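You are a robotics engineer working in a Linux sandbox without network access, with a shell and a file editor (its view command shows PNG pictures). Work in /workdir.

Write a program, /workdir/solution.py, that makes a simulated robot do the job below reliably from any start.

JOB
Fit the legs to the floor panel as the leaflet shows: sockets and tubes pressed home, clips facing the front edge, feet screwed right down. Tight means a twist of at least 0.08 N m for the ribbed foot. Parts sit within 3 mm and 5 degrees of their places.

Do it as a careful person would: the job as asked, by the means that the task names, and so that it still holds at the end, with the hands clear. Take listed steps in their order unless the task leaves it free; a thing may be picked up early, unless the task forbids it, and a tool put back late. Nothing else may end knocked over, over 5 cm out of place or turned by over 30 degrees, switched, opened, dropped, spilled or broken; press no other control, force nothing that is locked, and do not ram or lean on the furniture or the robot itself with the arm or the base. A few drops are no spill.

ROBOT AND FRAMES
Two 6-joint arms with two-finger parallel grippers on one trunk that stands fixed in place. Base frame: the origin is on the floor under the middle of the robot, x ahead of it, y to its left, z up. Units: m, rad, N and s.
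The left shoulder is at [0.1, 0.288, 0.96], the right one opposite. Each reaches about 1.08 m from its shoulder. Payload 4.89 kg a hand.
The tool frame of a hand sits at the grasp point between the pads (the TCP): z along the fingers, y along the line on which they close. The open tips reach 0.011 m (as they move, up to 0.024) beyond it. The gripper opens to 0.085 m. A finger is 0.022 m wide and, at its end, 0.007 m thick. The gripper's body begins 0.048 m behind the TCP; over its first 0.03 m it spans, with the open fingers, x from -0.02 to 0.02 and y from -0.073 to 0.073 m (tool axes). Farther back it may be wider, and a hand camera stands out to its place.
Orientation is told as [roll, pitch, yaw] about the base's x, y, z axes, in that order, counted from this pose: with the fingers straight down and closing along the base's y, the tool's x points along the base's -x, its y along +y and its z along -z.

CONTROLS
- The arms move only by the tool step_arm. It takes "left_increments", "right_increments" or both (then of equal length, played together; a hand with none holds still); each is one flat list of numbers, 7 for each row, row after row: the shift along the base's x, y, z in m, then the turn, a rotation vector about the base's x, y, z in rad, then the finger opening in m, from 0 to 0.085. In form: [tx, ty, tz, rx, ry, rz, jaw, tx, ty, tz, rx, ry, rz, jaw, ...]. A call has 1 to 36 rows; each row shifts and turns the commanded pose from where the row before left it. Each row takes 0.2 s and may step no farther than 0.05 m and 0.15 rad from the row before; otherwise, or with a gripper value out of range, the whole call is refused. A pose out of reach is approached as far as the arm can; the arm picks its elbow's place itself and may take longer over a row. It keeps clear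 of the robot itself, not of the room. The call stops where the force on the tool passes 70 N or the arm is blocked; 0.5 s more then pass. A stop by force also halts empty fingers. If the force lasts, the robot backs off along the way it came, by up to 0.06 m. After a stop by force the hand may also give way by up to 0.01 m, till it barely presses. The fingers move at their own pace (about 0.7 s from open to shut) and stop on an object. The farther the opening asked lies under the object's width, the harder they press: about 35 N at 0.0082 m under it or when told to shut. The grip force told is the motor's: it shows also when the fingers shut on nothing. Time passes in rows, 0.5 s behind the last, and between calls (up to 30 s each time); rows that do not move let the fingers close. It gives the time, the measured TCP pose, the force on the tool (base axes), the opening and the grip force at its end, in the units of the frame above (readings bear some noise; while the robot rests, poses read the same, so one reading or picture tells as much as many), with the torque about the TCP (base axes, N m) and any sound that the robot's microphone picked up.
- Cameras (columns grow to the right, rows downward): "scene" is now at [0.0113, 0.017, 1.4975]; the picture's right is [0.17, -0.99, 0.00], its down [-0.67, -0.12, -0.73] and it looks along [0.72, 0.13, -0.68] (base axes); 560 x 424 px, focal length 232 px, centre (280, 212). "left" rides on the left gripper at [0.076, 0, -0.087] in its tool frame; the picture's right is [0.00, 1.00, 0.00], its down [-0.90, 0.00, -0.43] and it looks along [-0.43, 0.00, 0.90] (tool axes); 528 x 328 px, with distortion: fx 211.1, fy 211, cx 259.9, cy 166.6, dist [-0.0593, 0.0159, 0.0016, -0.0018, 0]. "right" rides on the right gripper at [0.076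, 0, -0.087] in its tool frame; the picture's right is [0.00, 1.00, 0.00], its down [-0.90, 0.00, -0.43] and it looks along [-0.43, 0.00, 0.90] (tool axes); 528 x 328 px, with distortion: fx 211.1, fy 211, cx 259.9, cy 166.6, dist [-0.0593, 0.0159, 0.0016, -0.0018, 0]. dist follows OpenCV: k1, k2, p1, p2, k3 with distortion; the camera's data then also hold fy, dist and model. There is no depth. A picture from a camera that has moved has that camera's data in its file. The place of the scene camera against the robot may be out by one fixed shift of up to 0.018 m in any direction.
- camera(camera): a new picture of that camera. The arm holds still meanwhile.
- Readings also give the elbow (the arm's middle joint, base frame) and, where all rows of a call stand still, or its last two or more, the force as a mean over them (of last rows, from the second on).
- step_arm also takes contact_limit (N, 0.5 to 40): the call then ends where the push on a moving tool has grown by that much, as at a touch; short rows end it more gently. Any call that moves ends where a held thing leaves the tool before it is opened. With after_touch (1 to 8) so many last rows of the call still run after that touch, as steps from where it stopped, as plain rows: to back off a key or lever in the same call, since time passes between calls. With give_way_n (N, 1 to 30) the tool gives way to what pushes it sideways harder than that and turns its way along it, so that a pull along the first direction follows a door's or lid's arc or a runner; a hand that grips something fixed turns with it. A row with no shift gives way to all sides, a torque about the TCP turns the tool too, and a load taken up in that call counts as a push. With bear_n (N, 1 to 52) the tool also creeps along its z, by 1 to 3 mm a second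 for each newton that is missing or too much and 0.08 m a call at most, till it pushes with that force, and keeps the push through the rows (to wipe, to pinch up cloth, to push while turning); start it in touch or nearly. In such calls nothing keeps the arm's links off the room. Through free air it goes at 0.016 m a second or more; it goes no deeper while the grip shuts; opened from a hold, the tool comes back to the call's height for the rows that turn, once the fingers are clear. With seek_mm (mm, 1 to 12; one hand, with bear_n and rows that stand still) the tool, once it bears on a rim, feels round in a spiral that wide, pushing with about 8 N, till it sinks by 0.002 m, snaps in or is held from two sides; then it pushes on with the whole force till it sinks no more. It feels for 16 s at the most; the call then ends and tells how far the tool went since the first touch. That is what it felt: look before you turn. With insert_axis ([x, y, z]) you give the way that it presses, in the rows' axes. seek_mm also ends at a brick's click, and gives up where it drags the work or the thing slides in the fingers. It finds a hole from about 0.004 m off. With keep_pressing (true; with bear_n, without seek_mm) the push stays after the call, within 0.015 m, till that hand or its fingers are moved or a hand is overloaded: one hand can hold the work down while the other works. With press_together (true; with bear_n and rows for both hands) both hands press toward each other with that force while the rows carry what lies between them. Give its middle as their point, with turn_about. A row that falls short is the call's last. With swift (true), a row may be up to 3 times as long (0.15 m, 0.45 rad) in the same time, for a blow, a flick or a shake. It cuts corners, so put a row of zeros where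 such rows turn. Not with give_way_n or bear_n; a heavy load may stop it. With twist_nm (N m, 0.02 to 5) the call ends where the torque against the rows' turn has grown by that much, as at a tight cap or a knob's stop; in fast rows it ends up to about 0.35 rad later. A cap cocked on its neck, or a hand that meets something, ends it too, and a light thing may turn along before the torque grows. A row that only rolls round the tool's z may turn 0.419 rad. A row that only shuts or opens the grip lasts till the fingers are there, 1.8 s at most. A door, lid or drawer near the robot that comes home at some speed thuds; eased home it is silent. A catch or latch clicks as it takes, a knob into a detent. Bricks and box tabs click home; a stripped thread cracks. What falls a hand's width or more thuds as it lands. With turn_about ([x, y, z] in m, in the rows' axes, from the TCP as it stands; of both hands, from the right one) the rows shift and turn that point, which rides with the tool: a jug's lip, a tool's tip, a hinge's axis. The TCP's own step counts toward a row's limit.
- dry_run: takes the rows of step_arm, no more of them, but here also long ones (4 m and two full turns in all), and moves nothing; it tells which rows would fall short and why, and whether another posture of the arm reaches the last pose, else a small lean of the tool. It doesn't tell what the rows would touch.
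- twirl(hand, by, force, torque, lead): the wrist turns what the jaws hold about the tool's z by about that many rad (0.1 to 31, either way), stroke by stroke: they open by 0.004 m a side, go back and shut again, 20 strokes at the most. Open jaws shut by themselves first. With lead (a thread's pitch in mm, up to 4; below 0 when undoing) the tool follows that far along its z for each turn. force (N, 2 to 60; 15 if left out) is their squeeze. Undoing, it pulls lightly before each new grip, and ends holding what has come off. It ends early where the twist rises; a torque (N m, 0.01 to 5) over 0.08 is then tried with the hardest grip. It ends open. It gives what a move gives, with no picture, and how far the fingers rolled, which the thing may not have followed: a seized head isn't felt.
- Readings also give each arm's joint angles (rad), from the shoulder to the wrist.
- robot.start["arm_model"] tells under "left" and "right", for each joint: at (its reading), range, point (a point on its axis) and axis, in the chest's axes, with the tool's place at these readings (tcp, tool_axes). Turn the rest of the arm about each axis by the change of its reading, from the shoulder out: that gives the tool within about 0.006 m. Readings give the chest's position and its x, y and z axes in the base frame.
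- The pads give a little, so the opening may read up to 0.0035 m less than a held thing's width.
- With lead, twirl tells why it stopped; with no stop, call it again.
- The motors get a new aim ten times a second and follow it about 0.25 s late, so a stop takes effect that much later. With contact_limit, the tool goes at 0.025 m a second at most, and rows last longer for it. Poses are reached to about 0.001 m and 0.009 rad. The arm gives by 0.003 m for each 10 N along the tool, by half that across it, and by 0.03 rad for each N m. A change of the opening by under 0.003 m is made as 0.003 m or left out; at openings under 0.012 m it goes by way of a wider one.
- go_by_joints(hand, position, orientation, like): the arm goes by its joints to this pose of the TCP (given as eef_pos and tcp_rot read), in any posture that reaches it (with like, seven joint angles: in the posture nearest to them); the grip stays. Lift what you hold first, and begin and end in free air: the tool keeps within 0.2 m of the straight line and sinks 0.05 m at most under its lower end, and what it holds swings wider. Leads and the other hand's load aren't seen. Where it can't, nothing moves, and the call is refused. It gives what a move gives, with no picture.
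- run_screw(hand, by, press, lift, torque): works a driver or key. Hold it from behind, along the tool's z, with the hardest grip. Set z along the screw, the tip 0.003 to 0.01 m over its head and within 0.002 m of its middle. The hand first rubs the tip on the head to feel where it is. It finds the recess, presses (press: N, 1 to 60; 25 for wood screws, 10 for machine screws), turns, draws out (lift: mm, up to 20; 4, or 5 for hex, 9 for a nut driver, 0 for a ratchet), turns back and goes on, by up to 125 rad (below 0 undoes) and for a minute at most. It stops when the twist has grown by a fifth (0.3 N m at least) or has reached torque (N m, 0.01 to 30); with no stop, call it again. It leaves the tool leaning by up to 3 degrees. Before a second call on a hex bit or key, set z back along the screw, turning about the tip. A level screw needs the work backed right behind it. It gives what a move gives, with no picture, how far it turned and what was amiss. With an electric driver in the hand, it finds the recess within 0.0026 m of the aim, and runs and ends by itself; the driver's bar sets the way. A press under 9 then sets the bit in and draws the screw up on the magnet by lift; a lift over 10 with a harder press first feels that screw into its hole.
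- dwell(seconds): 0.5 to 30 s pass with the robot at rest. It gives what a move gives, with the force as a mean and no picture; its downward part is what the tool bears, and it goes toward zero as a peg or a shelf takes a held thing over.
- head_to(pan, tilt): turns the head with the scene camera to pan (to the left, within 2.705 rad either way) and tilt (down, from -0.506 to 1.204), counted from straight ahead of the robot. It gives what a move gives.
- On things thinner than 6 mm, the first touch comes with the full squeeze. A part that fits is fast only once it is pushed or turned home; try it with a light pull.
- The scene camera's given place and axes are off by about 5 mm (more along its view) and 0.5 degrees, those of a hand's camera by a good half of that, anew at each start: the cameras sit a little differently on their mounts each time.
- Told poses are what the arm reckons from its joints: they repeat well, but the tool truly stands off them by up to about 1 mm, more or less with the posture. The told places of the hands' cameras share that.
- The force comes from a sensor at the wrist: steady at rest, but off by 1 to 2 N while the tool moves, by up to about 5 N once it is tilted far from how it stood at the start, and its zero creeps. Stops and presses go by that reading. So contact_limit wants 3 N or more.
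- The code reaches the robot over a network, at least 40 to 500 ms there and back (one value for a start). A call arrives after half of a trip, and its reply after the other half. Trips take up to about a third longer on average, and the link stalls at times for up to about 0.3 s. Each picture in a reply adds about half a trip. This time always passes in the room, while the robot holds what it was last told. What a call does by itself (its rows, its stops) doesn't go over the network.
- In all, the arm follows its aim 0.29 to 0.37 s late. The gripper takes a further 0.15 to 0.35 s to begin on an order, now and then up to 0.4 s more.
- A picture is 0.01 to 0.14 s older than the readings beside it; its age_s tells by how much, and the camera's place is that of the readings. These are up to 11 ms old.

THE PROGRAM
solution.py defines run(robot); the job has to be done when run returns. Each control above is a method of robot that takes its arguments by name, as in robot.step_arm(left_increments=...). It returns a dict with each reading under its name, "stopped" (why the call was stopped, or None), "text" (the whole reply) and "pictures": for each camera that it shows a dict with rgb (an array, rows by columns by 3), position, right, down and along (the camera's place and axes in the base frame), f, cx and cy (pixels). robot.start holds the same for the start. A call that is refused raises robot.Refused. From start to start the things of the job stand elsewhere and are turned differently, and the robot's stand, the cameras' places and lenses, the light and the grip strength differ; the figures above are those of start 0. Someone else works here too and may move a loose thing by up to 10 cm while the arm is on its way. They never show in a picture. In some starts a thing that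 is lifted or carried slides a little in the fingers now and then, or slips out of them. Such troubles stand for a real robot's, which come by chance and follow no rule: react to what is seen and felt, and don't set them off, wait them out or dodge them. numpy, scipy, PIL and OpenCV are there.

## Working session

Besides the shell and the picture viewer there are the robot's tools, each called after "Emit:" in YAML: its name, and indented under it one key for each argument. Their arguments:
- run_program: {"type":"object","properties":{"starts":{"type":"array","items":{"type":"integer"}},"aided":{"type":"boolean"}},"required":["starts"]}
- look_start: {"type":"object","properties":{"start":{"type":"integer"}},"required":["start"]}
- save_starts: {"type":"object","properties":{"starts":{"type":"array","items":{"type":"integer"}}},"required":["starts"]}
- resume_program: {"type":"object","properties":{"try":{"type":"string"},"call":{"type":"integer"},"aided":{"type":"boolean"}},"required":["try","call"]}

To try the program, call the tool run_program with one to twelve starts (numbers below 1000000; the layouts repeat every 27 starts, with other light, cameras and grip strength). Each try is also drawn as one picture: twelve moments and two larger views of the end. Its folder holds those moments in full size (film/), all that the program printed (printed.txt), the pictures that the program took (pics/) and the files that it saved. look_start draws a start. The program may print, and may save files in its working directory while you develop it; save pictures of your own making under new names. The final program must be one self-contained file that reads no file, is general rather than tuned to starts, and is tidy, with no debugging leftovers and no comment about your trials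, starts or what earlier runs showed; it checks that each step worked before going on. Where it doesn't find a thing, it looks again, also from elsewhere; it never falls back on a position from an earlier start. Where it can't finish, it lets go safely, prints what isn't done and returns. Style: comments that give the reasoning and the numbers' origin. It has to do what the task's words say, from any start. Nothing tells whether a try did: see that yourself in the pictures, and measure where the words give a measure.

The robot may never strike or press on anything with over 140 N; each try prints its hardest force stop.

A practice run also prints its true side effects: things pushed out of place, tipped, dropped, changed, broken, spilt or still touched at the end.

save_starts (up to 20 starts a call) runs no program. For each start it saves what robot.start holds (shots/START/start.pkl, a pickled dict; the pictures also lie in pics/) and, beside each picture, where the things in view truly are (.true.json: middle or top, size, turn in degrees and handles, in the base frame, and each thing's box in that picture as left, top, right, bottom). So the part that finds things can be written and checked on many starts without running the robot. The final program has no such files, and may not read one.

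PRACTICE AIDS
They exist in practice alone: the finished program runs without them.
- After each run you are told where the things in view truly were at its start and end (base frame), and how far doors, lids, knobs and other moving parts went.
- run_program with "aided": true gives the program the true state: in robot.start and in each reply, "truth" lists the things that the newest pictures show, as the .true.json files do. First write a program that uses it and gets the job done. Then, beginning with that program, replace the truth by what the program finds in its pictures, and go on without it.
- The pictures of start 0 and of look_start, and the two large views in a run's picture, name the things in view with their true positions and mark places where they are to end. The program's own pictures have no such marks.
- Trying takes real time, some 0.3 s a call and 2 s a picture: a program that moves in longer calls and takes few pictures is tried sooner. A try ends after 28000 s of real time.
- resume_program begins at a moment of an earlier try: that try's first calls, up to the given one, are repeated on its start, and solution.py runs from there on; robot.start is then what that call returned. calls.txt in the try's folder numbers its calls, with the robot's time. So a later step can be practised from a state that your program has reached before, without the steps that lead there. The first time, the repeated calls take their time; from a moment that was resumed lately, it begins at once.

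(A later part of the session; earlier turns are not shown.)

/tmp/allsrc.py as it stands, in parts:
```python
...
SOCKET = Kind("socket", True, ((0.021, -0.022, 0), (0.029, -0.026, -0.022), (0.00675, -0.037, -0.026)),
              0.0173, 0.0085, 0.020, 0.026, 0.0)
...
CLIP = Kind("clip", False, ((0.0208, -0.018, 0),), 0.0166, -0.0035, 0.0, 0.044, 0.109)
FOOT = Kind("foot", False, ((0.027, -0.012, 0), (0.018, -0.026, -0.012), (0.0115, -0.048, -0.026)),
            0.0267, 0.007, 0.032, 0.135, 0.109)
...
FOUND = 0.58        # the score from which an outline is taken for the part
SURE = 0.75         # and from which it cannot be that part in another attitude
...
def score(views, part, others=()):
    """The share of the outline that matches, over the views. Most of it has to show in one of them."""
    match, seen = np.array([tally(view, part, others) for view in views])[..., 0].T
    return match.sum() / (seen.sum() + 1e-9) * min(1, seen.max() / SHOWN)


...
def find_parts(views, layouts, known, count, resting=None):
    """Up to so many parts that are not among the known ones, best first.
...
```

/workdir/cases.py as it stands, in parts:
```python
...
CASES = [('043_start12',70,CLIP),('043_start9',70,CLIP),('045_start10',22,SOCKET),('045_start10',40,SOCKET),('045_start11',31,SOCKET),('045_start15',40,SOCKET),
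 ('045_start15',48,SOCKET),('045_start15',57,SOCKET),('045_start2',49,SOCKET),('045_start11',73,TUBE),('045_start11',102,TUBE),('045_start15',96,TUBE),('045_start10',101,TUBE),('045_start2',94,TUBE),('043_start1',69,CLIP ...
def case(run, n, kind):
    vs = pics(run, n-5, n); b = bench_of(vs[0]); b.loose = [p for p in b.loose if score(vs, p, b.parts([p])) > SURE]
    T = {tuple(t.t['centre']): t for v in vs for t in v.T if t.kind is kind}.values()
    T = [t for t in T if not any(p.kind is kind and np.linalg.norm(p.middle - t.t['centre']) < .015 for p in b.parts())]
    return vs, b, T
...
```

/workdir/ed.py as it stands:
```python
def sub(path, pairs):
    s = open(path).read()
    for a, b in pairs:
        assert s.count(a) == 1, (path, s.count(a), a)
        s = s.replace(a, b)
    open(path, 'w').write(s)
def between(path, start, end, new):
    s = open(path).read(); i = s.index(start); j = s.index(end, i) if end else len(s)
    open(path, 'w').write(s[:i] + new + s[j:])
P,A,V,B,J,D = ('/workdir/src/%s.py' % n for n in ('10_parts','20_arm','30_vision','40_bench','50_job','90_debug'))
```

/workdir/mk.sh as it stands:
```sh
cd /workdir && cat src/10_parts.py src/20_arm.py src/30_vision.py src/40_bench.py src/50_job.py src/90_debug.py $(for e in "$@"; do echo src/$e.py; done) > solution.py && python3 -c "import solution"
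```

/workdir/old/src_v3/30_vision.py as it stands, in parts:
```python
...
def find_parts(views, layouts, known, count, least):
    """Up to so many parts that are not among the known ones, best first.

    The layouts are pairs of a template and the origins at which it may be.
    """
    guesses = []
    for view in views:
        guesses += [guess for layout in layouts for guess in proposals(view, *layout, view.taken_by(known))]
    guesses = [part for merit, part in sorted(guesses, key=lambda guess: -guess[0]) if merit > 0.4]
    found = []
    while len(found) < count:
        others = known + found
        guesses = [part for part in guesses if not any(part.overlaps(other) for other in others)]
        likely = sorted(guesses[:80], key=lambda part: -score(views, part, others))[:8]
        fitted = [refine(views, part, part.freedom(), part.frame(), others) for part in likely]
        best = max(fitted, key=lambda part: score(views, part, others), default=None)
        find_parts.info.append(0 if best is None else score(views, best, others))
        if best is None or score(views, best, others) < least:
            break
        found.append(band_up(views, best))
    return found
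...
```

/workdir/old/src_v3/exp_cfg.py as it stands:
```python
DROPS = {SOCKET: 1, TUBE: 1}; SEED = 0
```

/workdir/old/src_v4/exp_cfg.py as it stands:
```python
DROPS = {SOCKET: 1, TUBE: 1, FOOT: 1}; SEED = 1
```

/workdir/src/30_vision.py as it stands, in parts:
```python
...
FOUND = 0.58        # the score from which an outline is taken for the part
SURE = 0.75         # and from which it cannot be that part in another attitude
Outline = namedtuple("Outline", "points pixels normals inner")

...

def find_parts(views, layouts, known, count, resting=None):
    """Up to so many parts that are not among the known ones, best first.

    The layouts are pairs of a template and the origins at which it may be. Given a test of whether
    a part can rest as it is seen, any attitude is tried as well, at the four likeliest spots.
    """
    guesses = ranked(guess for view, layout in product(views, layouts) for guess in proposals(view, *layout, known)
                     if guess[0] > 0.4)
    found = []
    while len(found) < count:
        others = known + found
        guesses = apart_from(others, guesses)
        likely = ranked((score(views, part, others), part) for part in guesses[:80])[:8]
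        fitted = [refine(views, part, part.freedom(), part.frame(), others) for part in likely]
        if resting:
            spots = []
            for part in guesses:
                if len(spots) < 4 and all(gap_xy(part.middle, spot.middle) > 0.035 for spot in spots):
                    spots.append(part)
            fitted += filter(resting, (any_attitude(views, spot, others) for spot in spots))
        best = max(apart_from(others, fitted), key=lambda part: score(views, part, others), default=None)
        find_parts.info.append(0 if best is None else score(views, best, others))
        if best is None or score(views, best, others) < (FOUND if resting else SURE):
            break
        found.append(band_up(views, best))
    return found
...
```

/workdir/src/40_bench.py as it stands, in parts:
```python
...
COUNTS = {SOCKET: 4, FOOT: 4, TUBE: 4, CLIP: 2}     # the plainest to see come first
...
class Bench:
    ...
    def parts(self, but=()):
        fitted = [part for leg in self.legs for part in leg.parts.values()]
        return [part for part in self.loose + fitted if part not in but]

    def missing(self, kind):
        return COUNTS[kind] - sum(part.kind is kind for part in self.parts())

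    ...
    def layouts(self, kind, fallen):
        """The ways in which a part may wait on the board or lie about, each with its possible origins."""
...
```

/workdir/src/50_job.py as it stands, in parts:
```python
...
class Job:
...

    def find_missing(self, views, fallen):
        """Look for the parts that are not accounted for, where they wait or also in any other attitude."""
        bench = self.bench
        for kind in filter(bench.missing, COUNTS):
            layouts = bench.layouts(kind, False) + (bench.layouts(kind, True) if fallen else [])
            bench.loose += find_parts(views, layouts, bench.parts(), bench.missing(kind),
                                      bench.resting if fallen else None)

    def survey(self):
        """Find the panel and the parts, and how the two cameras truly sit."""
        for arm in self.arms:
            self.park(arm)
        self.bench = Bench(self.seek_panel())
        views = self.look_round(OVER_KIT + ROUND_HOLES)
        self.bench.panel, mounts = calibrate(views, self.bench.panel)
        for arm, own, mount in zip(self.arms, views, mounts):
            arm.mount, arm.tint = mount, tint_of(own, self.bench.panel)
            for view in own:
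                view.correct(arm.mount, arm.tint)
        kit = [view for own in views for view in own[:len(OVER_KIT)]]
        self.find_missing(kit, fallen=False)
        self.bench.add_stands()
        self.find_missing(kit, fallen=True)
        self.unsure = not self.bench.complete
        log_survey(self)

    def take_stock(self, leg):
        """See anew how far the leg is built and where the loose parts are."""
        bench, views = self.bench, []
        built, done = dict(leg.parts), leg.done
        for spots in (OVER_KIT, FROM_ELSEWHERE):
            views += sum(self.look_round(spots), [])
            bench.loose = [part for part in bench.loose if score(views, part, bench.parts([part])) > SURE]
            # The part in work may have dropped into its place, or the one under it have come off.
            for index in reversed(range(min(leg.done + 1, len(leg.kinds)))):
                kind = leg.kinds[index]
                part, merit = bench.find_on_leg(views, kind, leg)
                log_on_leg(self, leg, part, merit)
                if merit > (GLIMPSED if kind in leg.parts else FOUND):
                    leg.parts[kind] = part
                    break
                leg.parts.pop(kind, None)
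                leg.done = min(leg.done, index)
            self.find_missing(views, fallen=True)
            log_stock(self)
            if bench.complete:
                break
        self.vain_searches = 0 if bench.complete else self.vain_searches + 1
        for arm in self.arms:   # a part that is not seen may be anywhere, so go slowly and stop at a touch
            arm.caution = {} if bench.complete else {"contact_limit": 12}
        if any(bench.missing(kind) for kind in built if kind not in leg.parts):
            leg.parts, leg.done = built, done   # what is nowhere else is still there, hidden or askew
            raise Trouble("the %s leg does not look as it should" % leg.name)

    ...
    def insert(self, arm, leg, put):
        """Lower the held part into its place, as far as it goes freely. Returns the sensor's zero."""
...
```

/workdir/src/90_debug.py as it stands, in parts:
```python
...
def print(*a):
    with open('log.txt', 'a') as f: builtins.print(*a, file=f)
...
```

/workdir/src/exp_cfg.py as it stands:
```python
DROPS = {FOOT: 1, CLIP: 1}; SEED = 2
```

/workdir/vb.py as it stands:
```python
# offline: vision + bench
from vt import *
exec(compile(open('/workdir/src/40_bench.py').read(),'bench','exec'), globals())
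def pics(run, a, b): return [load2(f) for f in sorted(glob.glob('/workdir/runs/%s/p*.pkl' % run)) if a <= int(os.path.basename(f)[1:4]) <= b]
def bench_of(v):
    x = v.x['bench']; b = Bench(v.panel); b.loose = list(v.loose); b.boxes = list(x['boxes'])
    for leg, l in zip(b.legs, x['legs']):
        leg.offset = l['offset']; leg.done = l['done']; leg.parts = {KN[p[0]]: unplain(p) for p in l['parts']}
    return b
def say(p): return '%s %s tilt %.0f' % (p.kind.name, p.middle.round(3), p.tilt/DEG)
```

```bash
cd /workdir && ./py - <<'EOF'
from ed import *
sub(V,[("def find_parts(views, layouts, known, count, resting=None):","def find_parts(views, layouts, known, count, least, resting=None):"),
("score(views, best, others) < (FOUND if resting else SURE):","score(views, best, others) < least:"),
("""    \"\"\"Up to so many parts that are not among the known ones, best first.
""","""    \"\"\"Up to so many parts with this score or more that are not among the known ones, best first.
"""),
("""SURE = 0.75         # and from which it cannot be that part in another attitude
""","""SURE = 0.75         # from which a part that was left standing is taken to stand there
PLAIN = 0.9         # and from which one that fell need not be tried in other attitudes
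""")])
between(J,"    def find_missing(self","    def survey(self",'''    def find_waiting(self, views, least):
        """Look for the parts that are not accounted for, as they would stand on the board."""
        bench = self.bench
        for kind in filter(bench.missing, COUNTS):
            bench.loose += find_parts(views, bench.layouts(kind, False), bench.parts(), bench.missing(kind), least)

    def find_fallen(self, views):
        """Look for them anywhere on the bench and in any attitude, which takes much longer."""
        bench = self.bench
        for kind in filter(bench.missing, COUNTS):
            bench.loose += find_parts(views, bench.layouts(kind, False) + bench.layouts(kind, True), bench.parts(),
                                      bench.missing(kind), FOUND, bench.resting)

''')
sub(J,[("self.find_missing(kit, fallen=False)","self.find_waiting(kit, SURE)"),("self.find_missing(kit, fallen=True)","self.find_fallen(kit)"),
("            self.find_missing(views, fallen=True)\n","            self.find_waiting(views, PLAIN)\n            self.find_fallen(views)\n")])
EOF
cat > /tmp/h8.py <<'EOF'
import sys,time; sys.path.insert(0,'/workdir')
from cases import *
C=[('049_start1',66,FOOT),('049_start1',84,FOOT),('049_start9',38,CLIP),('049_start9',57,CLIP),('049_start14',59,CLIP),('049_start14',28,SOCKET),('051_start32',28,SOCKET),('051_start32',45,CLIP),('052_start59',39,CLIP),('052_start69',42,CLIP),('052_start86',41,CLIP),('046_start13',31,SOCKET),('046_start3',49,SOCKET)]+CASES[:6]+CASES[9:]
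for i,cs in enumerate(C):
    if i%2!=int(sys.argv[1]): continue
    vs,b,T=case(*cs); kind=cs[2]; t=time.time()
    F=find_parts(vs,b.layouts(kind,False),b.parts(),1,.9)
    print(cs[:2],kind.name,'true tilt',[x.t['tilt'] for x in T],np.round(find_parts.info,2),round(time.time()-t),flush=True); find_parts.info.clear()
EOF
(./py /tmp/h8.py 0 & ./py /tmp/h8.py 1; wait)
```

```text
('049_start1', 84) foot true tilt [126] [0.45] 1
('049_start1', 66) foot true tilt [180] [0.44] 1
('049_start9', 38) clip true tilt [90] [0.54] 10
('049_start9', 57) clip true tilt [90] [0.47] 11
('049_start14', 28) socket true tilt [0] [0.62] 1
('049_start14', 59) clip true tilt [169] [0.81] 10
('051_start32', 45) clip true tilt [90] [0.49] 10
('051_start32', 28) socket true tilt [36] [0.38] 1
('052_start59', 39) clip true tilt [0] [0.98] 10
('052_start69', 42) clip true tilt [0] [0.94] 10
('046_start13', 31) socket true tilt [25] [0.53] 1
('052_start86', 41) clip true tilt [0] [0.96] 10
('046_start3', 49) socket true tilt [25] [0.46] 0
('043_start12', 70) clip true tilt [90] [0.45] 10
('045_start10', 22) socket true tilt [6] [0.57] 1
('045_start11', 31) socket true tilt [17] [0.54] 1
('045_start11', 73) tube true tilt [93] [0.25] 0
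('045_start15', 96) tube true tilt [80] [0.25] 1
('045_start2', 94) tube true tilt [90] [0.37] 0
('043_start9', 70) clip true tilt [139] [0.57] 10
('045_start10', 40) socket true tilt [0] [0.45] 1
('045_start15', 40) socket true tilt [0, 0] [0.7] 1
('045_start11', 102) tube true tilt [90] [0.28] 0
('045_start10', 101) tube true tilt [90] [0.32] 1
('043_start1', 69) clip true tilt [90] [0.44] 10
```

```bash
cd /workdir && cp -r src old/src_v5 && echo "DROPS = {CLIP: 1}; SEED = 3" > src/exp_cfg.py; sh mk.sh exp_drop exp_cfg
```

```text
(no output)
```

Emit:
run_program:
  starts: [88,61,115,142]
  aided: true

```text
start 88: the program ran to its end; ended at 743 s after 340 calls; force stops 0; side effects: none; picture: runs/053_start88/film.png
truly, at the start (base frame, m): plinth clip middle [0.913, 0.548, 0.766], turned -90.0 degrees; plinth clip middle [0.935, -0.225, 0.766], turned -146.0 degrees; leg socket middle [0.727, 0.432, 0.771], turned -90.0 degrees; leg tube middle [0.896, 0.38, 0.768], turned -83.0 degrees; ribbed foot middle [0.82, 0.432, 0.778], turned -90.0 degrees; leg socket middle [0.727, 0.527, 0.771], turned -90.0 degrees; leg tube middle [0.915, 0.475, 0.804], turned -90.0 degrees; ribbed foot middle [0.82, 0.527, 0.778], turned -90.0 degrees; leg socket middle [0.727, -0.092, 0.771], turned -90.0 degrees; leg tube middle [0.915, -0.07, 0.804], turned -90.0 degrees; ribbed foot middle [0.82, -0.092, 0.778], turned -90.0 degrees; leg socket middle [0.727, -0.187, 0.771], turned -90.0 degrees; leg tube middle [0.915, -0.135, 0.804], turned -90.0 degrees; ribbed foot middle [0.82, -0.187, 0.778], turned -90.0 degrees
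truly, at the end (base frame, m): plinth clip middle [0.744, 0.305, 0.81], turned -92.0 degrees; plinth clip middle [0.743, 0.035, 0.81], turned -88.0 degrees; leg socket middle [0.889, 0.305, 0.778], turned -99.0 degrees; leg tube middle [0.89, 0.035, 0.827], turned -146.0 degrees; leg socket middle [0.749, 0.305, 0.778], turned -108.0 degrees; leg tube middle [0.889, 0.305, 0.827], turned -102.0 degrees; ribbed foot middle [0.82, 0.527, 0.778], turned -90.0 degrees; leg socket middle [0.89, 0.035, 0.778], turned -77.0 degrees; leg tube middle [0.75, 0.035, 0.827], turned -109.0 degrees; ribbed foot middle [0.82, -0.092, 0.778], turned -90.0 degrees; leg socket middle [0.75, 0.035, 0.778], turned -77.0 degrees; leg tube middle [0.749, 0.305, 0.827], turned -63.0 degrees; ribbed foot middle [0.82, -0.187, 0.778], turned -90.0 degrees; unit floor panel middle [0.82, 0.17, 0.761], turned -90.0 degrees; leg kit board middle [0.815, 0.17, 0.758], turned -90.0 degrees
truly, parts that move: laser bracket slides from 0 (shut) to 160 (open) mm: -0 at the start, -0 to -0 on the way, -0 at the end; laser pole crank turns from 0 (shut) to 2880 (open) degrees: -0 at the start, -0 to -0 on the way, -0 at the end

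start 61: the program ran to its end; ended at 789 s after 331 calls; force stops 0; side effects: none; picture: runs/053_start61/film.png
truly, at the start (base frame, m): plinth clip middle [0.913, 0.548, 0.766], turned -90.0 degrees; plinth clip middle [0.935, -0.225, 0.766], turned -146.0 degrees; leg socket middle [0.727, 0.432, 0.771], turned -90.0 degrees; leg tube middle [0.896, 0.38, 0.768], turned -83.0 degrees; ribbed foot middle [0.82, 0.432, 0.778], turned -90.0 degrees; leg socket middle [0.727, 0.527, 0.771], turned -90.0 degrees; leg tube middle [0.915, 0.475, 0.804], turned -90.0 degrees; ribbed foot middle [0.82, 0.527, 0.778], turned -90.0 degrees; leg socket middle [0.727, -0.092, 0.771], turned -90.0 degrees; leg tube middle [0.915, -0.07, 0.804], turned -90.0 degrees; ribbed foot middle [0.82, -0.092, 0.778], turned -90.0 degrees; leg socket middle [0.727, -0.187, 0.771], turned -90.0 degrees; leg tube middle [0.915, -0.135, 0.804], turned -90.0 degrees; ribbed foot middle [0.82, -0.187, 0.778], turned -90.0 degrees
truly, at the end (base frame, m): plinth clip middle [0.744, 0.305, 0.81], turned -91.0 degrees; plinth clip middle [0.742, 0.035, 0.81], turned -89.0 degrees; leg socket middle [0.889, 0.305, 0.778], turned -100.0 degrees; leg tube middle [0.889, 0.035, 0.827], turned -136.0 degrees; leg socket middle [0.749, 0.305, 0.778], turned -108.0 degrees; leg tube middle [0.889, 0.305, 0.827], turned -102.0 degrees; ribbed foot middle [0.82, 0.527, 0.778], turned -90.0 degrees; leg socket middle [0.889, 0.035, 0.778], turned -77.0 degrees; leg tube middle [0.749, 0.035, 0.827], turned -109.0 degrees; ribbed foot middle [0.82, -0.092, 0.778], turned -90.0 degrees; leg socket middle [0.749, 0.035, 0.778], turned -76.0 degrees; leg tube middle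 [0.749, 0.305, 0.827], turned -64.0 degrees; ribbed foot middle [0.82, -0.187, 0.778], turned -90.0 degrees; unit floor panel middle [0.819, 0.17, 0.761], turned -90.0 degrees; leg kit board middle [0.815, 0.17, 0.758], turned -90.0 degrees
truly, parts that move: laser bracket slides from 0 (shut) to 160 (open) mm: -0 at the start, -0 to -0 on the way, -0 at the end; laser pole crank turns from 0 (shut) to 2880 (open) degrees: -0 at the start, -0 to -0 on the way, -0 at the end

start 115: the program ran to its end; ended at 1084 s after 434 calls; force stops 0; side effects: none; picture: runs/053_start115/film.png
truly, at the start (base frame, m): plinth clip middle [0.913, 0.548, 0.766], turned -90.0 degrees; plinth clip middle [0.935, -0.225, 0.766], turned -146.0 degrees; leg socket middle [0.727, 0.432, 0.771], turned -90.0 degrees; leg tube middle [0.896, 0.38, 0.768], turned -83.0 degrees; ribbed foot middle [0.82, 0.432, 0.778], turned -90.0 degrees; leg socket middle [0.727, 0.527, 0.771], turned -90.0 degrees; leg tube middle [0.915, 0.475, 0.804], turned -90.0 degrees; ribbed foot middle [0.82, 0.527, 0.778], turned -90.0 degrees; leg socket middle [0.727, -0.092, 0.771], turned -90.0 degrees; leg tube middle [0.915, -0.07, 0.804], turned -90.0 degrees; ribbed foot middle [0.82, -0.092, 0.778], turned -90.0 degrees; leg socket middle [0.727, -0.187, 0.771], turned -90.0 degrees; leg tube middle [0.915, -0.135, 0.804], turned -90.0 degrees; ribbed foot middle [0.82, -0.187, 0.778], turned -90.0 degrees
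truly, at the end (base frame, m): plinth clip middle [0.86, 0.546, 0.78], turned -85.0 degrees; plinth clip middle [0.743, 0.035, 0.81], turned -91.0 degrees; leg socket middle [0.889, 0.305, 0.778], turned -100.0 degrees; leg tube middle [0.889, 0.035, 0.827], turned -175.0 degrees; ribbed foot middle [0.82, 0.432, 0.778], turned -90.0 degrees; leg socket middle [0.749, 0.305, 0.778], turned -107.0 degrees; leg tube middle [0.889, 0.305, 0.827], turned -102.0 degrees; ribbed foot middle [0.818, 0.528, 0.778], turned -101.0 degrees; leg socket middle [0.889, 0.035, 0.778], turned -77.0 degrees; leg tube middle [0.749, 0.035, 0.827], turned -109.0 degrees; ribbed foot middle [0.82, -0.092, 0.778], turned -90.0 degrees; leg socket middle [0.749, 0.035, 0.778], turned -76.0 degrees; leg tube middle [0.749, 0.305, 0.827], turned -62.0 degrees; ribbed foot middle [0.82, -0.187, 0.778], turned -90.0 degrees; unit floor panel middle [0.819, 0.17, 0.761], turned -90.0 degrees; leg kit board middle [0.815, 0.17, 0.758], turned -90.0 degrees
truly, parts that move: laser bracket slides from 0 (shut) to 160 (open) mm: -0 at the start, -0 to -0 on the way, -0 at the end

start 142: the program ran to its end; ended at 816 s after 350 calls; force stops 0; side effects: none; picture: runs/053_start142/film.png
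truly, at the start (base frame, m): plinth clip middle [0.913, 0.548, 0.766], turned -90.0 degrees; plinth clip middle [0.935, -0.225, 0.766], turned -146.0 degrees; leg socket middle [0.727, 0.432, 0.771], turned -90.0 degrees; leg tube middle [0.896, 0.38, 0.768], turned -83.0 degrees; ribbed foot middle [0.82, 0.432, 0.778], turned -90.0 degrees; leg socket middle [0.727, 0.527, 0.771], turned -90.0 degrees; leg tube middle [0.915, 0.475, 0.804], turned -90.0 degrees; ribbed foot middle [0.82, 0.527, 0.778], turned -90.0 degrees; leg socket middle [0.727, -0.092, 0.771], turned -90.0 degrees; leg tube middle [0.915, -0.07, 0.804], turned -90.0 degrees; ribbed foot middle [0.82, -0.092, 0.778], turned -90.0 degrees; leg socket middle [0.727, -0.187, 0.771], turned -90.0 degrees; leg tube middle [0.915, -0.135, 0.804], turned -90.0 degrees; ribbed foot middle [0.82, -0.187, 0.778], turned -90.0 degrees
truly, at the end (base frame, m): plinth clip middle [0.744, 0.304, 0.81], turned -90.0 degrees; plinth clip middle [0.743, 0.035, 0.81], turned -89.0 degrees; leg socket middle [0.89, 0.305, 0.778], turned -99.0 degrees; leg tube middle [0.89, 0.035, 0.827], turned -176.0 degrees; leg socket middle [0.75, 0.305, 0.778], turned -108.0 degrees; leg tube middle [0.89, 0.305, 0.827], turned -101.0 degrees; ribbed foot middle [0.82, 0.527, 0.778], turned -90.0 degrees; leg socket middle [0.89, 0.035, 0.778], turned -77.0 degrees; leg tube middle [0.75, 0.035, 0.827], turned -109.0 degrees; ribbed foot middle [0.82, -0.092, 0.778], turned -90.0 degrees; leg socket middle [0.75, 0.035, 0.778], turned -76.0 degrees; leg tube middle [0.75, 0.305, 0.827], turned -62.0 degrees; ribbed foot middle [0.82, -0.187, 0.778], turned -90.0 degrees; unit floor panel middle [0.82, 0.17, 0.761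], turned -90.0 degrees; leg kit board middle [0.815, 0.17, 0.758], turned -90.0 degrees
truly, parts that move: laser bracket slides from 0 (shut) to 160 (open) mm: -0 at the start, -0 to -0 on the way, -0 at the end
```

```bash
cd /workdir; python3 dg.py 053; grep -h "^cpu\|STOP" runs/053*/log.txt | grep -v "held thing" | cut -c1-200
```

```text
== 053_start115
 l25>26=90 set-0.6 r-64>26
clip drop: {p039 0.47 0.73} t102/90 e7 r30>32=100 set-2.6 l35>-65=0 p041 near [0.27 0.42 0.97] NONE {p047 0.43 0.8} t90/90 e7 l35>-55=0 set-0.2 p052 near [0.15 0.35 1. ] NONE {p058 0.99}
clip drop: {p065 0.51 0.83} t89/90 e10 l0>11=100 <the hand met something on the way down to the clip> {p072 0.56 0.81} t89/90 e10 l30>-59=0 <the hand met something on the way down to the clip> {p079 0.53 0.82} t89/90 e10 l15>26=100 <CRASH ~~~~~~~~~~~^^^^^^^^^^^^^^^^^^^^^ //   File "solution.py", line 1703, in attempt //     return step(leg, *more) //   File "solution.py", line 1858, in fit //     _fit(self, leg, last); self.fails = 0 //     ~~~~^^^^^^^^^^^^^^^^^ //   File "solution.py", line 1658, in fit //     self.place(kind, leg) //     ~~~~~~~~~~^^^^^^^^^^^ //   File "solution.py", line 1448, in place //     arm, put = self.fetch(kind, leg) //                ~~~~~~~~~~^^^^^^^^^^^ //   File "solution.py", line 1377, in fetch //     before, part = part, self.look_again(arm, part, least) //                          ~~~~~~~~~~~~~~~^^^^^^^^^^^^^^^^^^ //   File "solution.py", line 1320, in look_again //     tag(self, part.kind.name + "_near") //     ~~~^^^^^^^^^^^^^^^^^^^^^^^^^^^^^^^^ //   File "solution.py", line 1753, in tag //     if time.process_time() > 1100: raise RuntimeError('cpu cap') //                      >
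== 053_start142
 l25>25=90 set0.1 r-64>26 r-64>26
clip drop: {p040 0.98} r22>22
clip drop: {p050 0.7  0.93} t24/24 e16 l0>-24=0 set-0.0 <ENOUGH>
== 053_start61
 l20>20=90 set0.4 r-64>26 r-64>26
clip drop: {p040 0.9}
clip drop: {p050 0.96} <ENOUGH>
== 053_start88
 l25>25=90 set-0.3 r-64>26 r-64>26
clip drop: {p040 0.93}
clip drop: {p050 0.98} <ENOUGH>
cpu 1286.784659083
```

```bash
cd /workdir && ls && ls runs | tail -8 && wc -l src/* && cat final.py
```

```text
aided1.py
bench_vis.py
body.py
cases.py
dg.py
dg.sh
ed.py
fake.py
final.py
geo.py
lg.sh
lib0.py
mk.sh
mk_aided.sh
mk_exp.sh
mont.py
old
pics
py
runs
shots
solution.py
src
start0
truths.py
vb.py
vt.py
052_start61
052_start64
052_start69
052_start86
053_start115
053_start142
053_start61
053_start88
  230 src/10_parts.py
  261 src/20_arm.py
  414 src/30_vision.py
  278 src/40_bench.py
  557 src/50_job.py
   89 src/90_debug.py
   10 src/exp_a.py
    1 src/exp_cfg.py
   36 src/exp_drop.py
   11 src/exp_resume.py
 1887 total
"""Builds the final solution.py: the sources without their practice logging."""
import re, ast, sys
text = ''.join(open('/workdir/src/%s.py' % n).read() for n in ('10_parts', '20_arm', '30_vision', '40_bench', '50_job'))
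drop = re.compile(r'^\s*(log|tag|log_\w+)\(|= variant\(|\.info\b|#dbg')
out = ''.join(l for l in text.splitlines(True) if not drop.search(l))
tree = ast.parse(out)
open(sys.argv[1] if len(sys.argv) > 1 else '/workdir/solution.py', 'w').write(out)
# names that are defined and never used
defined = {}
for n in ast.walk(tree):
    if isinstance(n, (ast.FunctionDef, ast.ClassDef)): defined[n.name] = n.lineno
    if isinstance(n, ast.Name) and isinstance(n.ctx, ast.Store): defined[n.id] = n.lineno
    if isinstance(n, ast.Attribute) and isinstance(n.ctx, ast.Store): defined[n.attr] = n.lineno
    if isinstance(n, ast.alias): defined[n.asname or n.name] = 0
used = {n.id for n in ast.walk(tree) if isinstance(n, ast.Name) and isinstance(n.ctx, ast.Load)} | {n.attr for n in ast.walk(tree) if isinstance(n, ast.Attribute) and isinstance(n.ctx, ast.Load)}
print('never used:', {k: v for k, v in defined.items() if k not in used and k not in ('_', '__init__', 'run')})
for f in ast.walk(tree):
    if isinstance(f, ast.FunctionDef):
        st = {n.id for n in ast.walk(f) if isinstance(n, ast.Name) and isinstance(n.ctx, ast.Store)} | {a.arg for a in f.args.args}
        ld = {n.id for n in ast.walk(f) if isinstance(n, ast.Name) and isinstance(n.ctx, ast.Load)}
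        if st - ld - {'_', 'self'}: print('unused in', f.name, st - ld)
import builtins
stored = set(defined) | {a.arg for n in ast.walk(tree) if isinstance(n, ast.arguments) for a in n.args + n.kwonlyargs + [x for x in (n.vararg, n.kwarg) if x]} | {n.name for n in ast.walk(tree) if isinstance(n, ast.ExceptHandler)}
print('undefined:', {n.id for n in ast.walk(tree) if isinstance(n, ast.Name) and n.id not in stored and not hasattr(builtins, n.id)})
print(len(out.splitlines()), 'lines; long:', [i + 1 for i, l in enumerate(out.splitlines()) if len(l) > 120])
```

```bash
cd /workdir && python3 final.py && python3 -c "import solution" && sed -n 1,500p solution.py
```

```text
never used: {}
undefined: set()
1706 lines; long: []
"""Fit four legs to the floor panel: sockets, then tubes, then two clips, then feet.

All lengths are in metres and all angles in radians.
"""
import re
from collections import namedtuple
from functools import lru_cache
from itertools import permutations, product

import cv2
import numpy as np
from scipy.optimize import least_squares
from scipy.spatial.transform import Rotation

UP = np.array([0.0, 0.0, 1.0])
DEG = np.pi / 180
UPRIGHT = 6 * DEG


class Trouble(Exception):
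    """A step did not come out as it should."""


def wrap(angle):
    return (angle + np.pi) % (2 * np.pi) - np.pi


def unit(v):
    return v / np.linalg.norm(v, axis=-1, keepdims=True)


def level(heading):
    """The level unit vector with this heading."""
    return np.array([np.cos(heading), np.sin(heading), 0.0])


def heading_of(v):
    return np.arctan2(v[1], v[0])


def turn(vector):
    return Rotation.from_rotvec(vector).as_matrix()


def gap_xy(a, b):
    return np.hypot(a[0] - b[0], a[1] - b[1])


# ---------------------------------------------------------------- the kit

# A part's frame has its origin in the middle of its upper rim and z along its axis.
#   steps: (radius, lower z, upper z) of its round sections, the gripped one first
#   bore:  radius of the opening in its upper end
#   pinch: how far under the rim the pads take it
#   stock: height of the rim over the panel's face while it waits on the board
#   home:  that height once it is fitted
#   mouth: height of the opening (or tube end) that its lower end has to find
Kind = namedtuple("Kind", "name black steps bore pinch stock home mouth")
SOCKET = Kind("socket", True, ((0.021, -0.022, 0), (0.029, -0.026, -0.022), (0.00675, -0.037, -0.026)),
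              0.0173, 0.0085, 0.020, 0.026, 0.0)
TUBE = Kind("tube", True, ((0.016, -0.105, 0),), 0.013, 0.019, 0.087, 0.109, 0.026)
CLIP = Kind("clip", False, ((0.0208, -0.018, 0),), 0.0166, -0.0035, 0.0, 0.044, 0.109)
FOOT = Kind("foot", False, ((0.027, -0.012, 0), (0.018, -0.026, -0.012), (0.0115, -0.048, -0.026)),
            0.0267, 0.007, 0.032, 0.135, 0.109)
KINDS = (SOCKET, TUBE, CLIP, FOOT)
PLATE = np.array([[0.031, -0.022, -0.018], [0.035, 0.022, 0.010]])  # box on a clip's +x side
NECK = np.array([[0.019, -0.007, -0.018], [0.031, 0.007, 0.0]])     # joins the plate to the ring
BAND = 0.011            # how far under a tube's upper rim its grey band lies
PITCH = 0.004           # the foot's thread: four turns from the first bite to right down
THREAD = 4 * PITCH

# How else each kind can come to rest on level ground: (roll, pitch) in degrees, from its shape.
RESTS = {SOCKET: ((0, 0), (0, 26), (0, 110), (0, 180)), TUBE: ((0, 0), (0, 90)),
         FOOT: ((0, 0), (0, 67), (0, 180)), CLIP: ((0, 0), (0, 90), (0, 191), (90, 0), (-90, 0))}

# The panel's frame has its origin in the middle of its face, with the front edge toward -x.
PANEL = np.array([[-0.115, -0.182, -0.018], [0.115, 0.182, 0.0]])
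HOLES = np.array([[0.07, -0.135, 0], [0.07, 0.135, 0], [-0.07, -0.135, 0], [-0.07, 0.135, 0]])
HOLE_RADIUS = 0.0075
HOLE = Kind("hole", True, ((HOLE_RADIUS, 0, 0),), 0, 0, 0, 0, 0)
BOARD = np.array([[-0.150, -0.42, -0.030], [0.140, 0.42, -0.018]])  # what the kit lies on
LEAFLET = (0.155, 0.33)     # it stands no nearer behind the board than this x, and within this y


def leaflet_distance(points):
    """From the space that the leaflet may take up, in the panel's frame. It leans back by 27 degrees."""
    before = ([LEAFLET[0], 0, BOARD[0, 2]] - points) @ [np.cos(27 * DEG), 0, -np.sin(27 * DEG)]
    return np.maximum(before, abs(points[:, 1]) - LEAFLET[1])


def box_distance(points, box):
    out = np.maximum(box[0] - points, points - box[1])
    return np.linalg.norm(np.maximum(out, 0), axis=-1) + np.minimum(out.max(axis=-1), 0)


def round_distance(points, radius, low, high):
    across = np.hypot(points[..., 0], points[..., 1]) - radius
    along = np.maximum(low - points[..., 2], points[..., 2] - high)
    return (np.hypot(np.maximum(across, 0), np.maximum(along, 0))
            + np.minimum(np.maximum(across, along), 0))


@lru_cache(maxsize=200)
def ring(radius, z, count):
    a = np.arange(count) * 2 * np.pi / count
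    return np.stack([radius * np.cos(a), radius * np.sin(a), np.full(count, float(z))], axis=1)


class Body:
    """A rigid thing with an origin and axes (columns) in the base frame."""

    def __init__(self, origin, axes=None):
        self.origin = np.array(origin, float)
        self.axes = np.eye(3) if axes is None else axes

    def to_base(self, points):
        return self.origin + np.asarray(points) @ self.axes.T

    def to_own(self, points):
        return (np.asarray(points) - self.origin) @ self.axes

    @property
    def heading(self):
        return heading_of(self.axes[:, 0])

    @property
    def tilt(self):
        return np.arccos(np.clip(self.axes[2, 2], -1, 1))

    @property
    def upright(self):
        return self.tilt < UPRIGHT

    @property
    def inverted(self):
        return self.tilt > np.pi - UPRIGHT


class Part(Body):
    def __init__(self, kind, origin, axes=None):
        super().__init__(origin, axes)
        self.kind = kind

    @property
    def length(self):
        return -self.kind.steps[-1][1]

    @property
    def lower_end(self):
        return self.to_base([0, 0, -self.length])

    @property
    def middle(self):
        return self.to_base([0, 0, -self.length / 2])

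    @property
    def across(self):
        """The line on which the jaws close: clear of a standing clip's plate, and otherwise across the
        plane in which the part has tipped, so that a change of lean stands it up."""
        return self.axes[:, 1] if self.upright or self.inverted else unit(np.cross(UP, self.axes[:, 2]))

    def tilt_toward(self, heading):
        """How far its top has been tipped toward this heading, by the way that is best to go back."""
        tipped = np.arctan2(self.axes[:, 2] @ level(heading), self.axes[2, 2])
        if self.kind is CLIP and self.tilt > 130 * DEG:     # the way that brings its plate under it
            return np.pi * np.sign(-self.axes[:, 0] @ level(heading)) + wrap(tipped - np.pi)
        return np.pi if self.inverted else tipped

    def grips(self):
        """The points at which the pads can take it, the one for fitting it first, and its width there."""
        radius, points = self.kind.steps[0][0], [[0, 0, -self.kind.pinch]]
        if self.kind is CLIP and not self.upright:  # its plate may come between the pads as well
            reach = (self.skin() - self.origin) @ self.across
            return self.to_base(points) + self.across * (reach.min() + reach.max()) / 2, np.ptp(reach)
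        if self.kind is SOCKET and self.tilt > np.pi / 2:   # its flange overhangs its cup
            radius, low, high = SOCKET.steps[1]
            points = [[0, 0, (low + high) / 2]]
        if self.kind is TUBE and not self.upright:
            points += [[0, 0, -share * self.length] for share in (0.06, 0.3, 0.4, 0.5, 0.6, 0.7, 0.82, 0.94)]
        return self.to_base(points), 2 * radius

    def distance(self, points):
        own = self.to_own(points)
        gaps = [round_distance(own, *step) for step in self.kind.steps]
        if self.kind is CLIP:
            gaps.append(box_distance(own, PLATE))
        return np.min(gaps, axis=0)

    def moved(self, shift, rotation=(0, 0, 0)):
        """A copy, shifted and turned about its middle."""
        matrix = turn(rotation)
        return Part(self.kind, self.middle + shift + matrix @ (self.origin - self.middle), matrix @ self.axes)

    def carried(self, start, end):
        """Where it is once the body that holds it has gone from start to end."""
        return Part(self.kind, end.to_base(start.to_own(self.origin)), end.axes @ start.axes.T @ self.axes)

    def overlaps(self, other):
        apart = np.linalg.norm(self.middle - other.middle)
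        return apart < 0.02 or apart < 0.11 and other.distance(self.skin()).min() < -0.004

    def frame(self):
        """Level axes with x toward its heading, or toward where its top points if it has fallen."""
        return turn(UP * (self.heading if self.upright else heading_of(self.axes[:, 2])))

    def freedom(self):
        """How far it may be off, along and about those axes, from a guess at how it stands or lies."""
        if self.upright:
            return [0.004, 0.004, 0.0004, 0, 0, 0.15 * (self.kind is CLIP)]
        return [0.005, 0.005, 0.004, 0.15, 0.1, 0.15]

    def pieces(self):
        """The corners of the convex pieces that show of it; upright, its lowest step is in a hole."""
        steps = self.kind.steps
        shown = steps[:1 + (self.kind is SOCKET)] if self.upright else steps
        pieces = [np.concatenate([ring(radius, low, 32), ring(radius, high, 32)]) for radius, low, high in shown]
        if self.kind is CLIP:
            pieces += [box_corners(PLATE), box_corners(NECK)]
        return [self.to_base(piece) for piece in pieces]

    def skin(self):
        """Points on its surface, in the base frame."""
        points = [ring(radius, z, 12) for radius, low, high in self.kind.steps
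                  for z in np.linspace(low, high, 2 + int((high - low) / 0.025))]
        if self.kind is CLIP:
            points.append([[PLATE[1, 0], y, z] for y in (PLATE[0, 1], 0, PLATE[1, 1]) for z in PLATE[:, 2]])
        return self.to_base(np.concatenate(points))


BASE = Body(np.zeros(3))


# ---------------------------------------------------------------- the arms

FINGERS_DOWN = np.diag([-1.0, 1.0, -1.0])
PINCH = 0.012       # the pads take a part this far beyond the TCP, half way to the fingertips
REACH_SPARE = 0.013  # keeps the elbow bent by 20 degrees or more, where it still tracks well
WRIST_RADIUS = 0.06  # the wrist's housings, round the middles of their joints
ROLL_RANGE = 2.85   # of the last joint's 3.05
LEFT_THE_TOOL = "the held thing left the tool"


class Pose(namedtuple("Pose", "point heading lean")):
    """A hand's pose: where its pinch point is, its heading, and how far its fingers lean forward.

    The lean is about the line on which the jaws close, so the pads always stand upright and a
    leaning hand can hold an upright part. It is what gives the reach for the far places.
    """

    @property
    def axes(self):
        return Rotation.from_euler("xyz", [0, -self.lean, self.heading]).as_matrix() @ FINGERS_DOWN

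    @property
    def tool(self):
        axes = self.axes
        return Body(self.point - PINCH * axes[:, 2], axes)

    def shifted(self, shift):
        return self._replace(point=self.point + shift)

    def at_height(self, z):
        return self.shifted(UP * (z - self.point[2]))

    def toward(self, other, share):
        return Pose(*(a + share * (b - a) for a, b in zip(self, other)))

    def swing_to(self, other):
        return np.hypot(other.heading - self.heading, other.lean - self.lean)


def tip_reach(jaw):
    """How far the fingertips stand beyond the TCP: they swing back as they open."""
    return np.interp(jaw, [0.032, 0.042, 0.054, 0.085], [0.024, 0.0228, 0.0206, 0.011])


def tips_at(point, heading, lean, jaw):
    """The pose that has the lowest edges of the fingertips on either side of the point."""
    pose = Pose(np.zeros(3), heading, lean)
    return pose.shifted(point - pose.tool.to_base([0.011 * np.sign(lean), 0, tip_reach(jaw)]))


def hand_skin(jaw):
    """Points on the outside of the fingers, the gripper and its camera, in the tool frame."""
    half, tip = jaw / 2, tip_reach(jaw)
    corners = [(0.011, half, tip), (0.011, half + 0.007, tip), (0.011, half + 0.0075, tip - 0.006),
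               (0.011, half + 0.008, tip - 0.012), (0.011, half + 0.012, tip - 0.025),
               (0.011, half + 0.020, tip - 0.037), (0.014, half + 0.029, tip - 0.050)]
    corners += [(0.02, y, z) for y in (0, 0.025, 0.05, 0.073) for z in (-0.048, -0.078)]
    points = [(i * x, j * y, z) for x, y, z in corners for i in (-1, 0, 1) for j in (-1, 1)]
    points += [(x, y, z) for x, z in ((0.056, -0.094), (0.076, -0.085), (0.098, -0.074), (0.108, -0.1))
               for y in (-0.025, 0, 0.025)]
    return np.concatenate([points] + [ring(0.05, z, 12) for z in (-0.078, -0.105, -0.135)])


class Arm:
    def __init__(self, robot, side):
        self.robot, self.side = robot, side
        self.reading = robot.start
        self.jaw = min(self.opening, 0.085)
        self.sounds = []
        self.caution = {}   # options for its moves through free air
        self.load = None    # the held part, in the tool frame
        self.width = 0.0    # of that part, between the pads
        self.jaw_middle = []    # where along the tool's y the camera has seen held parts
        self.source = None  # the pose in which it was taken, and the part as it then stood
        self.mount, self.tint = np.zeros(6), np.zeros(3)    # the camera's errors of place and of colour

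        model = robot.start["arm_model"][side]
        point, axis = np.array(model["point"]), np.array(model["axis"])
        self.base = np.array(robot.start["chest position"]) + point[0]
        self.span = sum(np.linalg.norm(np.cross(point[j] - point[i], axis[1])) for i, j in ((1, 3), (3, 4)))
        wrist = point[5] + axis[5] * ((point[6] - point[5]) @ axis[5])
        self.wrist_aside = (wrist - point[0]) @ axis[1]
        self.wrist_ahead = np.linalg.norm(wrist - point[5])
        self.hand_length = np.linalg.norm(model["tcp"] - wrist)

    # ---- readings

    @property
    def opening(self):
        return self.reading[self.side + "_opening"]

    @property
    def force(self):
        return np.array(self.reading[self.side + "_force"])

    @property
    def twist(self):
        return self.reading[self.side + "_moment"][2]

    @property
    def tool(self):
        axes = Rotation.from_euler("xyz", self.reading[self.side + "_tcp_rot"]).as_matrix() @ FINGERS_DOWN
        return Body(self.reading[self.side + "_eef_pos"], axes)

    @property
    def pose(self):
        tool = self.tool
        _, pitch, yaw = self.reading[self.side + "_tcp_rot"]
        bearing = self.bearing(tool)
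        return Pose(tool.to_base([0, 0, PINCH]), bearing + wrap(yaw - bearing), -pitch)

    def look(self):
        picture = self.robot.camera(camera=self.side)["pictures"][self.side]
        return View(picture, self.tool, self.opening, self.mount, self.tint)

    def held(self, pose=None):
        """The held part in the base frame, now or with the hand at that pose."""
        return self.load.carried(BASE, self.tool if pose is None else pose.tool)

    def lower_end_at(self, pose, point):
        """That pose, shifted so that the lower end of the held part is at the point."""
        return pose.shifted(point - self.held(pose).lower_end)

    def hold(self, part):
        self.load = part.carried(self.tool, BASE)

    # ---- reach

    def bearing(self, tool):
        """The heading of the plane in which the arm's two long links swing."""
        wrist = tool.to_base([0, 0, -self.hand_length]) - self.base
        return heading_of(wrist) - np.arcsin(self.wrist_aside / max(np.hypot(*wrist[:2]), 0.2))

    def joints(self, pose):
        """The middles of the three wrist joints, from the hand back to the forearm's end."""
        tool = pose.tool
        left = level(self.bearing(tool) + np.pi / 2)
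        last = tool.to_base([0, 0, -self.hand_length])
        middle = last - self.wrist_ahead * unit(np.cross(tool.axes[:, 2], left))
        return np.array([last, middle, middle - self.wrist_aside * left])

    def spine(self, pose):
        """Points along the wrist and under the forearm, which rises from there to the elbow."""
        joints = self.joints(pose)
        back = unit(self.base - joints[2])
        return np.vstack([joints, (joints[1:] + joints[:-1]) / 2, joints[2] + np.outer([0.07, 0.14, 0.21], back)])

    def reaches(self, pose, spare=REACH_SPARE):
        return (np.linalg.norm(self.joints(pose)[2] - self.base) < self.span - spare
                and abs(pose.heading - self.bearing(pose.tool)) < ROLL_RANGE)

    def within_reach(self, pose):
        """The pose, drawn in toward the arm's base as far as need be."""
        for _ in range(80):
            if self.reaches(pose, spare=0.006):
                break
            pose = pose.shifted(-0.004 * level(self.outward(pose.point)))
        return pose

    def outward(self, point):
        """The heading in which a lean gives the most reach at this point."""
        return heading_of(point - self.base)

    # ---- moves

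    def run_rows(self, rows, **options):
        """Play the rows. Returns why they were stopped, or None."""
        for first in range(0, len(rows), 36):
            flat = [float(v) for row in rows[first:first + 36] for v in row]
            self.reading = self.robot.step_arm(**{self.side + "_increments": flat}, **options)
            self.jaw = flat[-1]
            self.sounds += re.findall("snap|pop", str(self.reading.get("heard")))
            stop = self.reading["stopped"]
            if self.load is not None and (self.opening < self.width - 0.005 or LEFT_THE_TOOL in str(stop)):
                kind, self.load = self.load.kind, None
                raise Trouble("the %s slipped out of the fingers" % kind.name)
            if stop:
                return stop
        return None

    def rows_through(self, poses, jaw=None, step=0.04, swing=0.13):
        jaw = self.jaw if jaw is None else jaw
        rows, start, last = [], self.pose, self.tool
        for goal in poses:
            count = int(max(np.linalg.norm(goal.point - start.point) / step, start.swing_to(goal) / swing)) + 1
            for i in range(count):
                tool = start.toward(goal, (i + 1) / count).tool
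                rows.append([*(tool.origin - last.origin),
                             *Rotation.from_matrix(tool.axes @ last.axes.T).as_rotvec(), jaw])
                last = tool
            start = goal
        return rows

    def go(self, *poses, jaw=None, step=0.04, within=0.002):
        """Move through free air, and make sure of having arrived."""
        miss = np.inf
        for _ in range(4):
            stop = self.run_rows(self.rows_through(poses, jaw, step), **self.caution)
            if stop and LEFT_THE_TOOL in stop:  # also said when empty fingertips lift off what they pressed
                continue
            if stop:
                raise Trouble("the %s arm was stopped: %s" % (self.side, stop))
            poses = poses[-1:]
            miss = np.linalg.norm(self.pose.point - poses[0].point)
            if miss < within:
                return
        if miss > 0.003:
            raise Trouble("the %s arm fell %.0f mm short" % (self.side, 1000 * miss))

    def feel_to(self, pose, limit=4.0):
        """Move slowly to the pose, or to the first touch. Returns whether it touched."""
        free = self.force
        for _ in range(4):
            stop = self.run_rows(self.rows_through([pose], step=0.004), contact_limit=limit)
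            if not stop:
                return False
            if "as much as was asked" not in stop:
                raise Trouble("the %s arm was stopped: %s" % (self.side, stop))
            # The sensor is off by up to 2 N in motion, so only a push that lasts at rest is a touch.
            if np.linalg.norm(self.force - free) > 1.5:
                break
        return True

    def set_jaws(self, jaw):
        self.run_rows([[0] * 6 + [jaw]])

    def take(self, part):
        self.set_jaws(0)
        self.width = self.opening
        # The pads give by up to 3.5 mm, and a clip may roll till they are on its ring.
        if not 2 * part.kind.steps[0][0] - 0.0035 < self.width < part.grips()[1] + 0.0035:
            raise Trouble("the jaws missed the %s" % part.kind.name)
        self.hold(part)
        self.source = self.pose, part

    def let_go(self):
        self.load = None
        self.set_jaws(min(self.opening + 0.013, 0.085))

    def nudge(self, shift):
        """Shift the commanded pose, then rest for three rows, which gives the force as a mean."""
        self.run_rows([[*shift, 0, 0, 0, self.jaw]] + [[0] * 6 + [self.jaw]] * 3)

    def weigh(self):
        """The force sensor's zero in the present pose."""
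        self.nudge(np.zeros(3))
        return self.force

    def bear(self, push, zero):
        """Bring the force on the tool toward a push straight down with no side load.

        The arm gives by 0.3 mm a newton along the tool and half that across it; the fingers add
        about half as much again. Returns the shift that was commanded.
        """
        axes = self.tool.axes
        give = axes @ np.diag([0.0002, 0.0002, 0.00045]) @ axes.T
        shift = give @ (self.force - zero - push * UP)
        self.nudge(shift)
        return shift


# ---------------------------------------------------------------- the hand cameras

class View:
    """One picture of a hand camera, with the place it was taken from."""

    def __init__(self, picture, tool, opening, mount, tint):
        self.told = Body(picture["position"], np.array([picture[k] for k in ("right", "down", "along")]).T)
```

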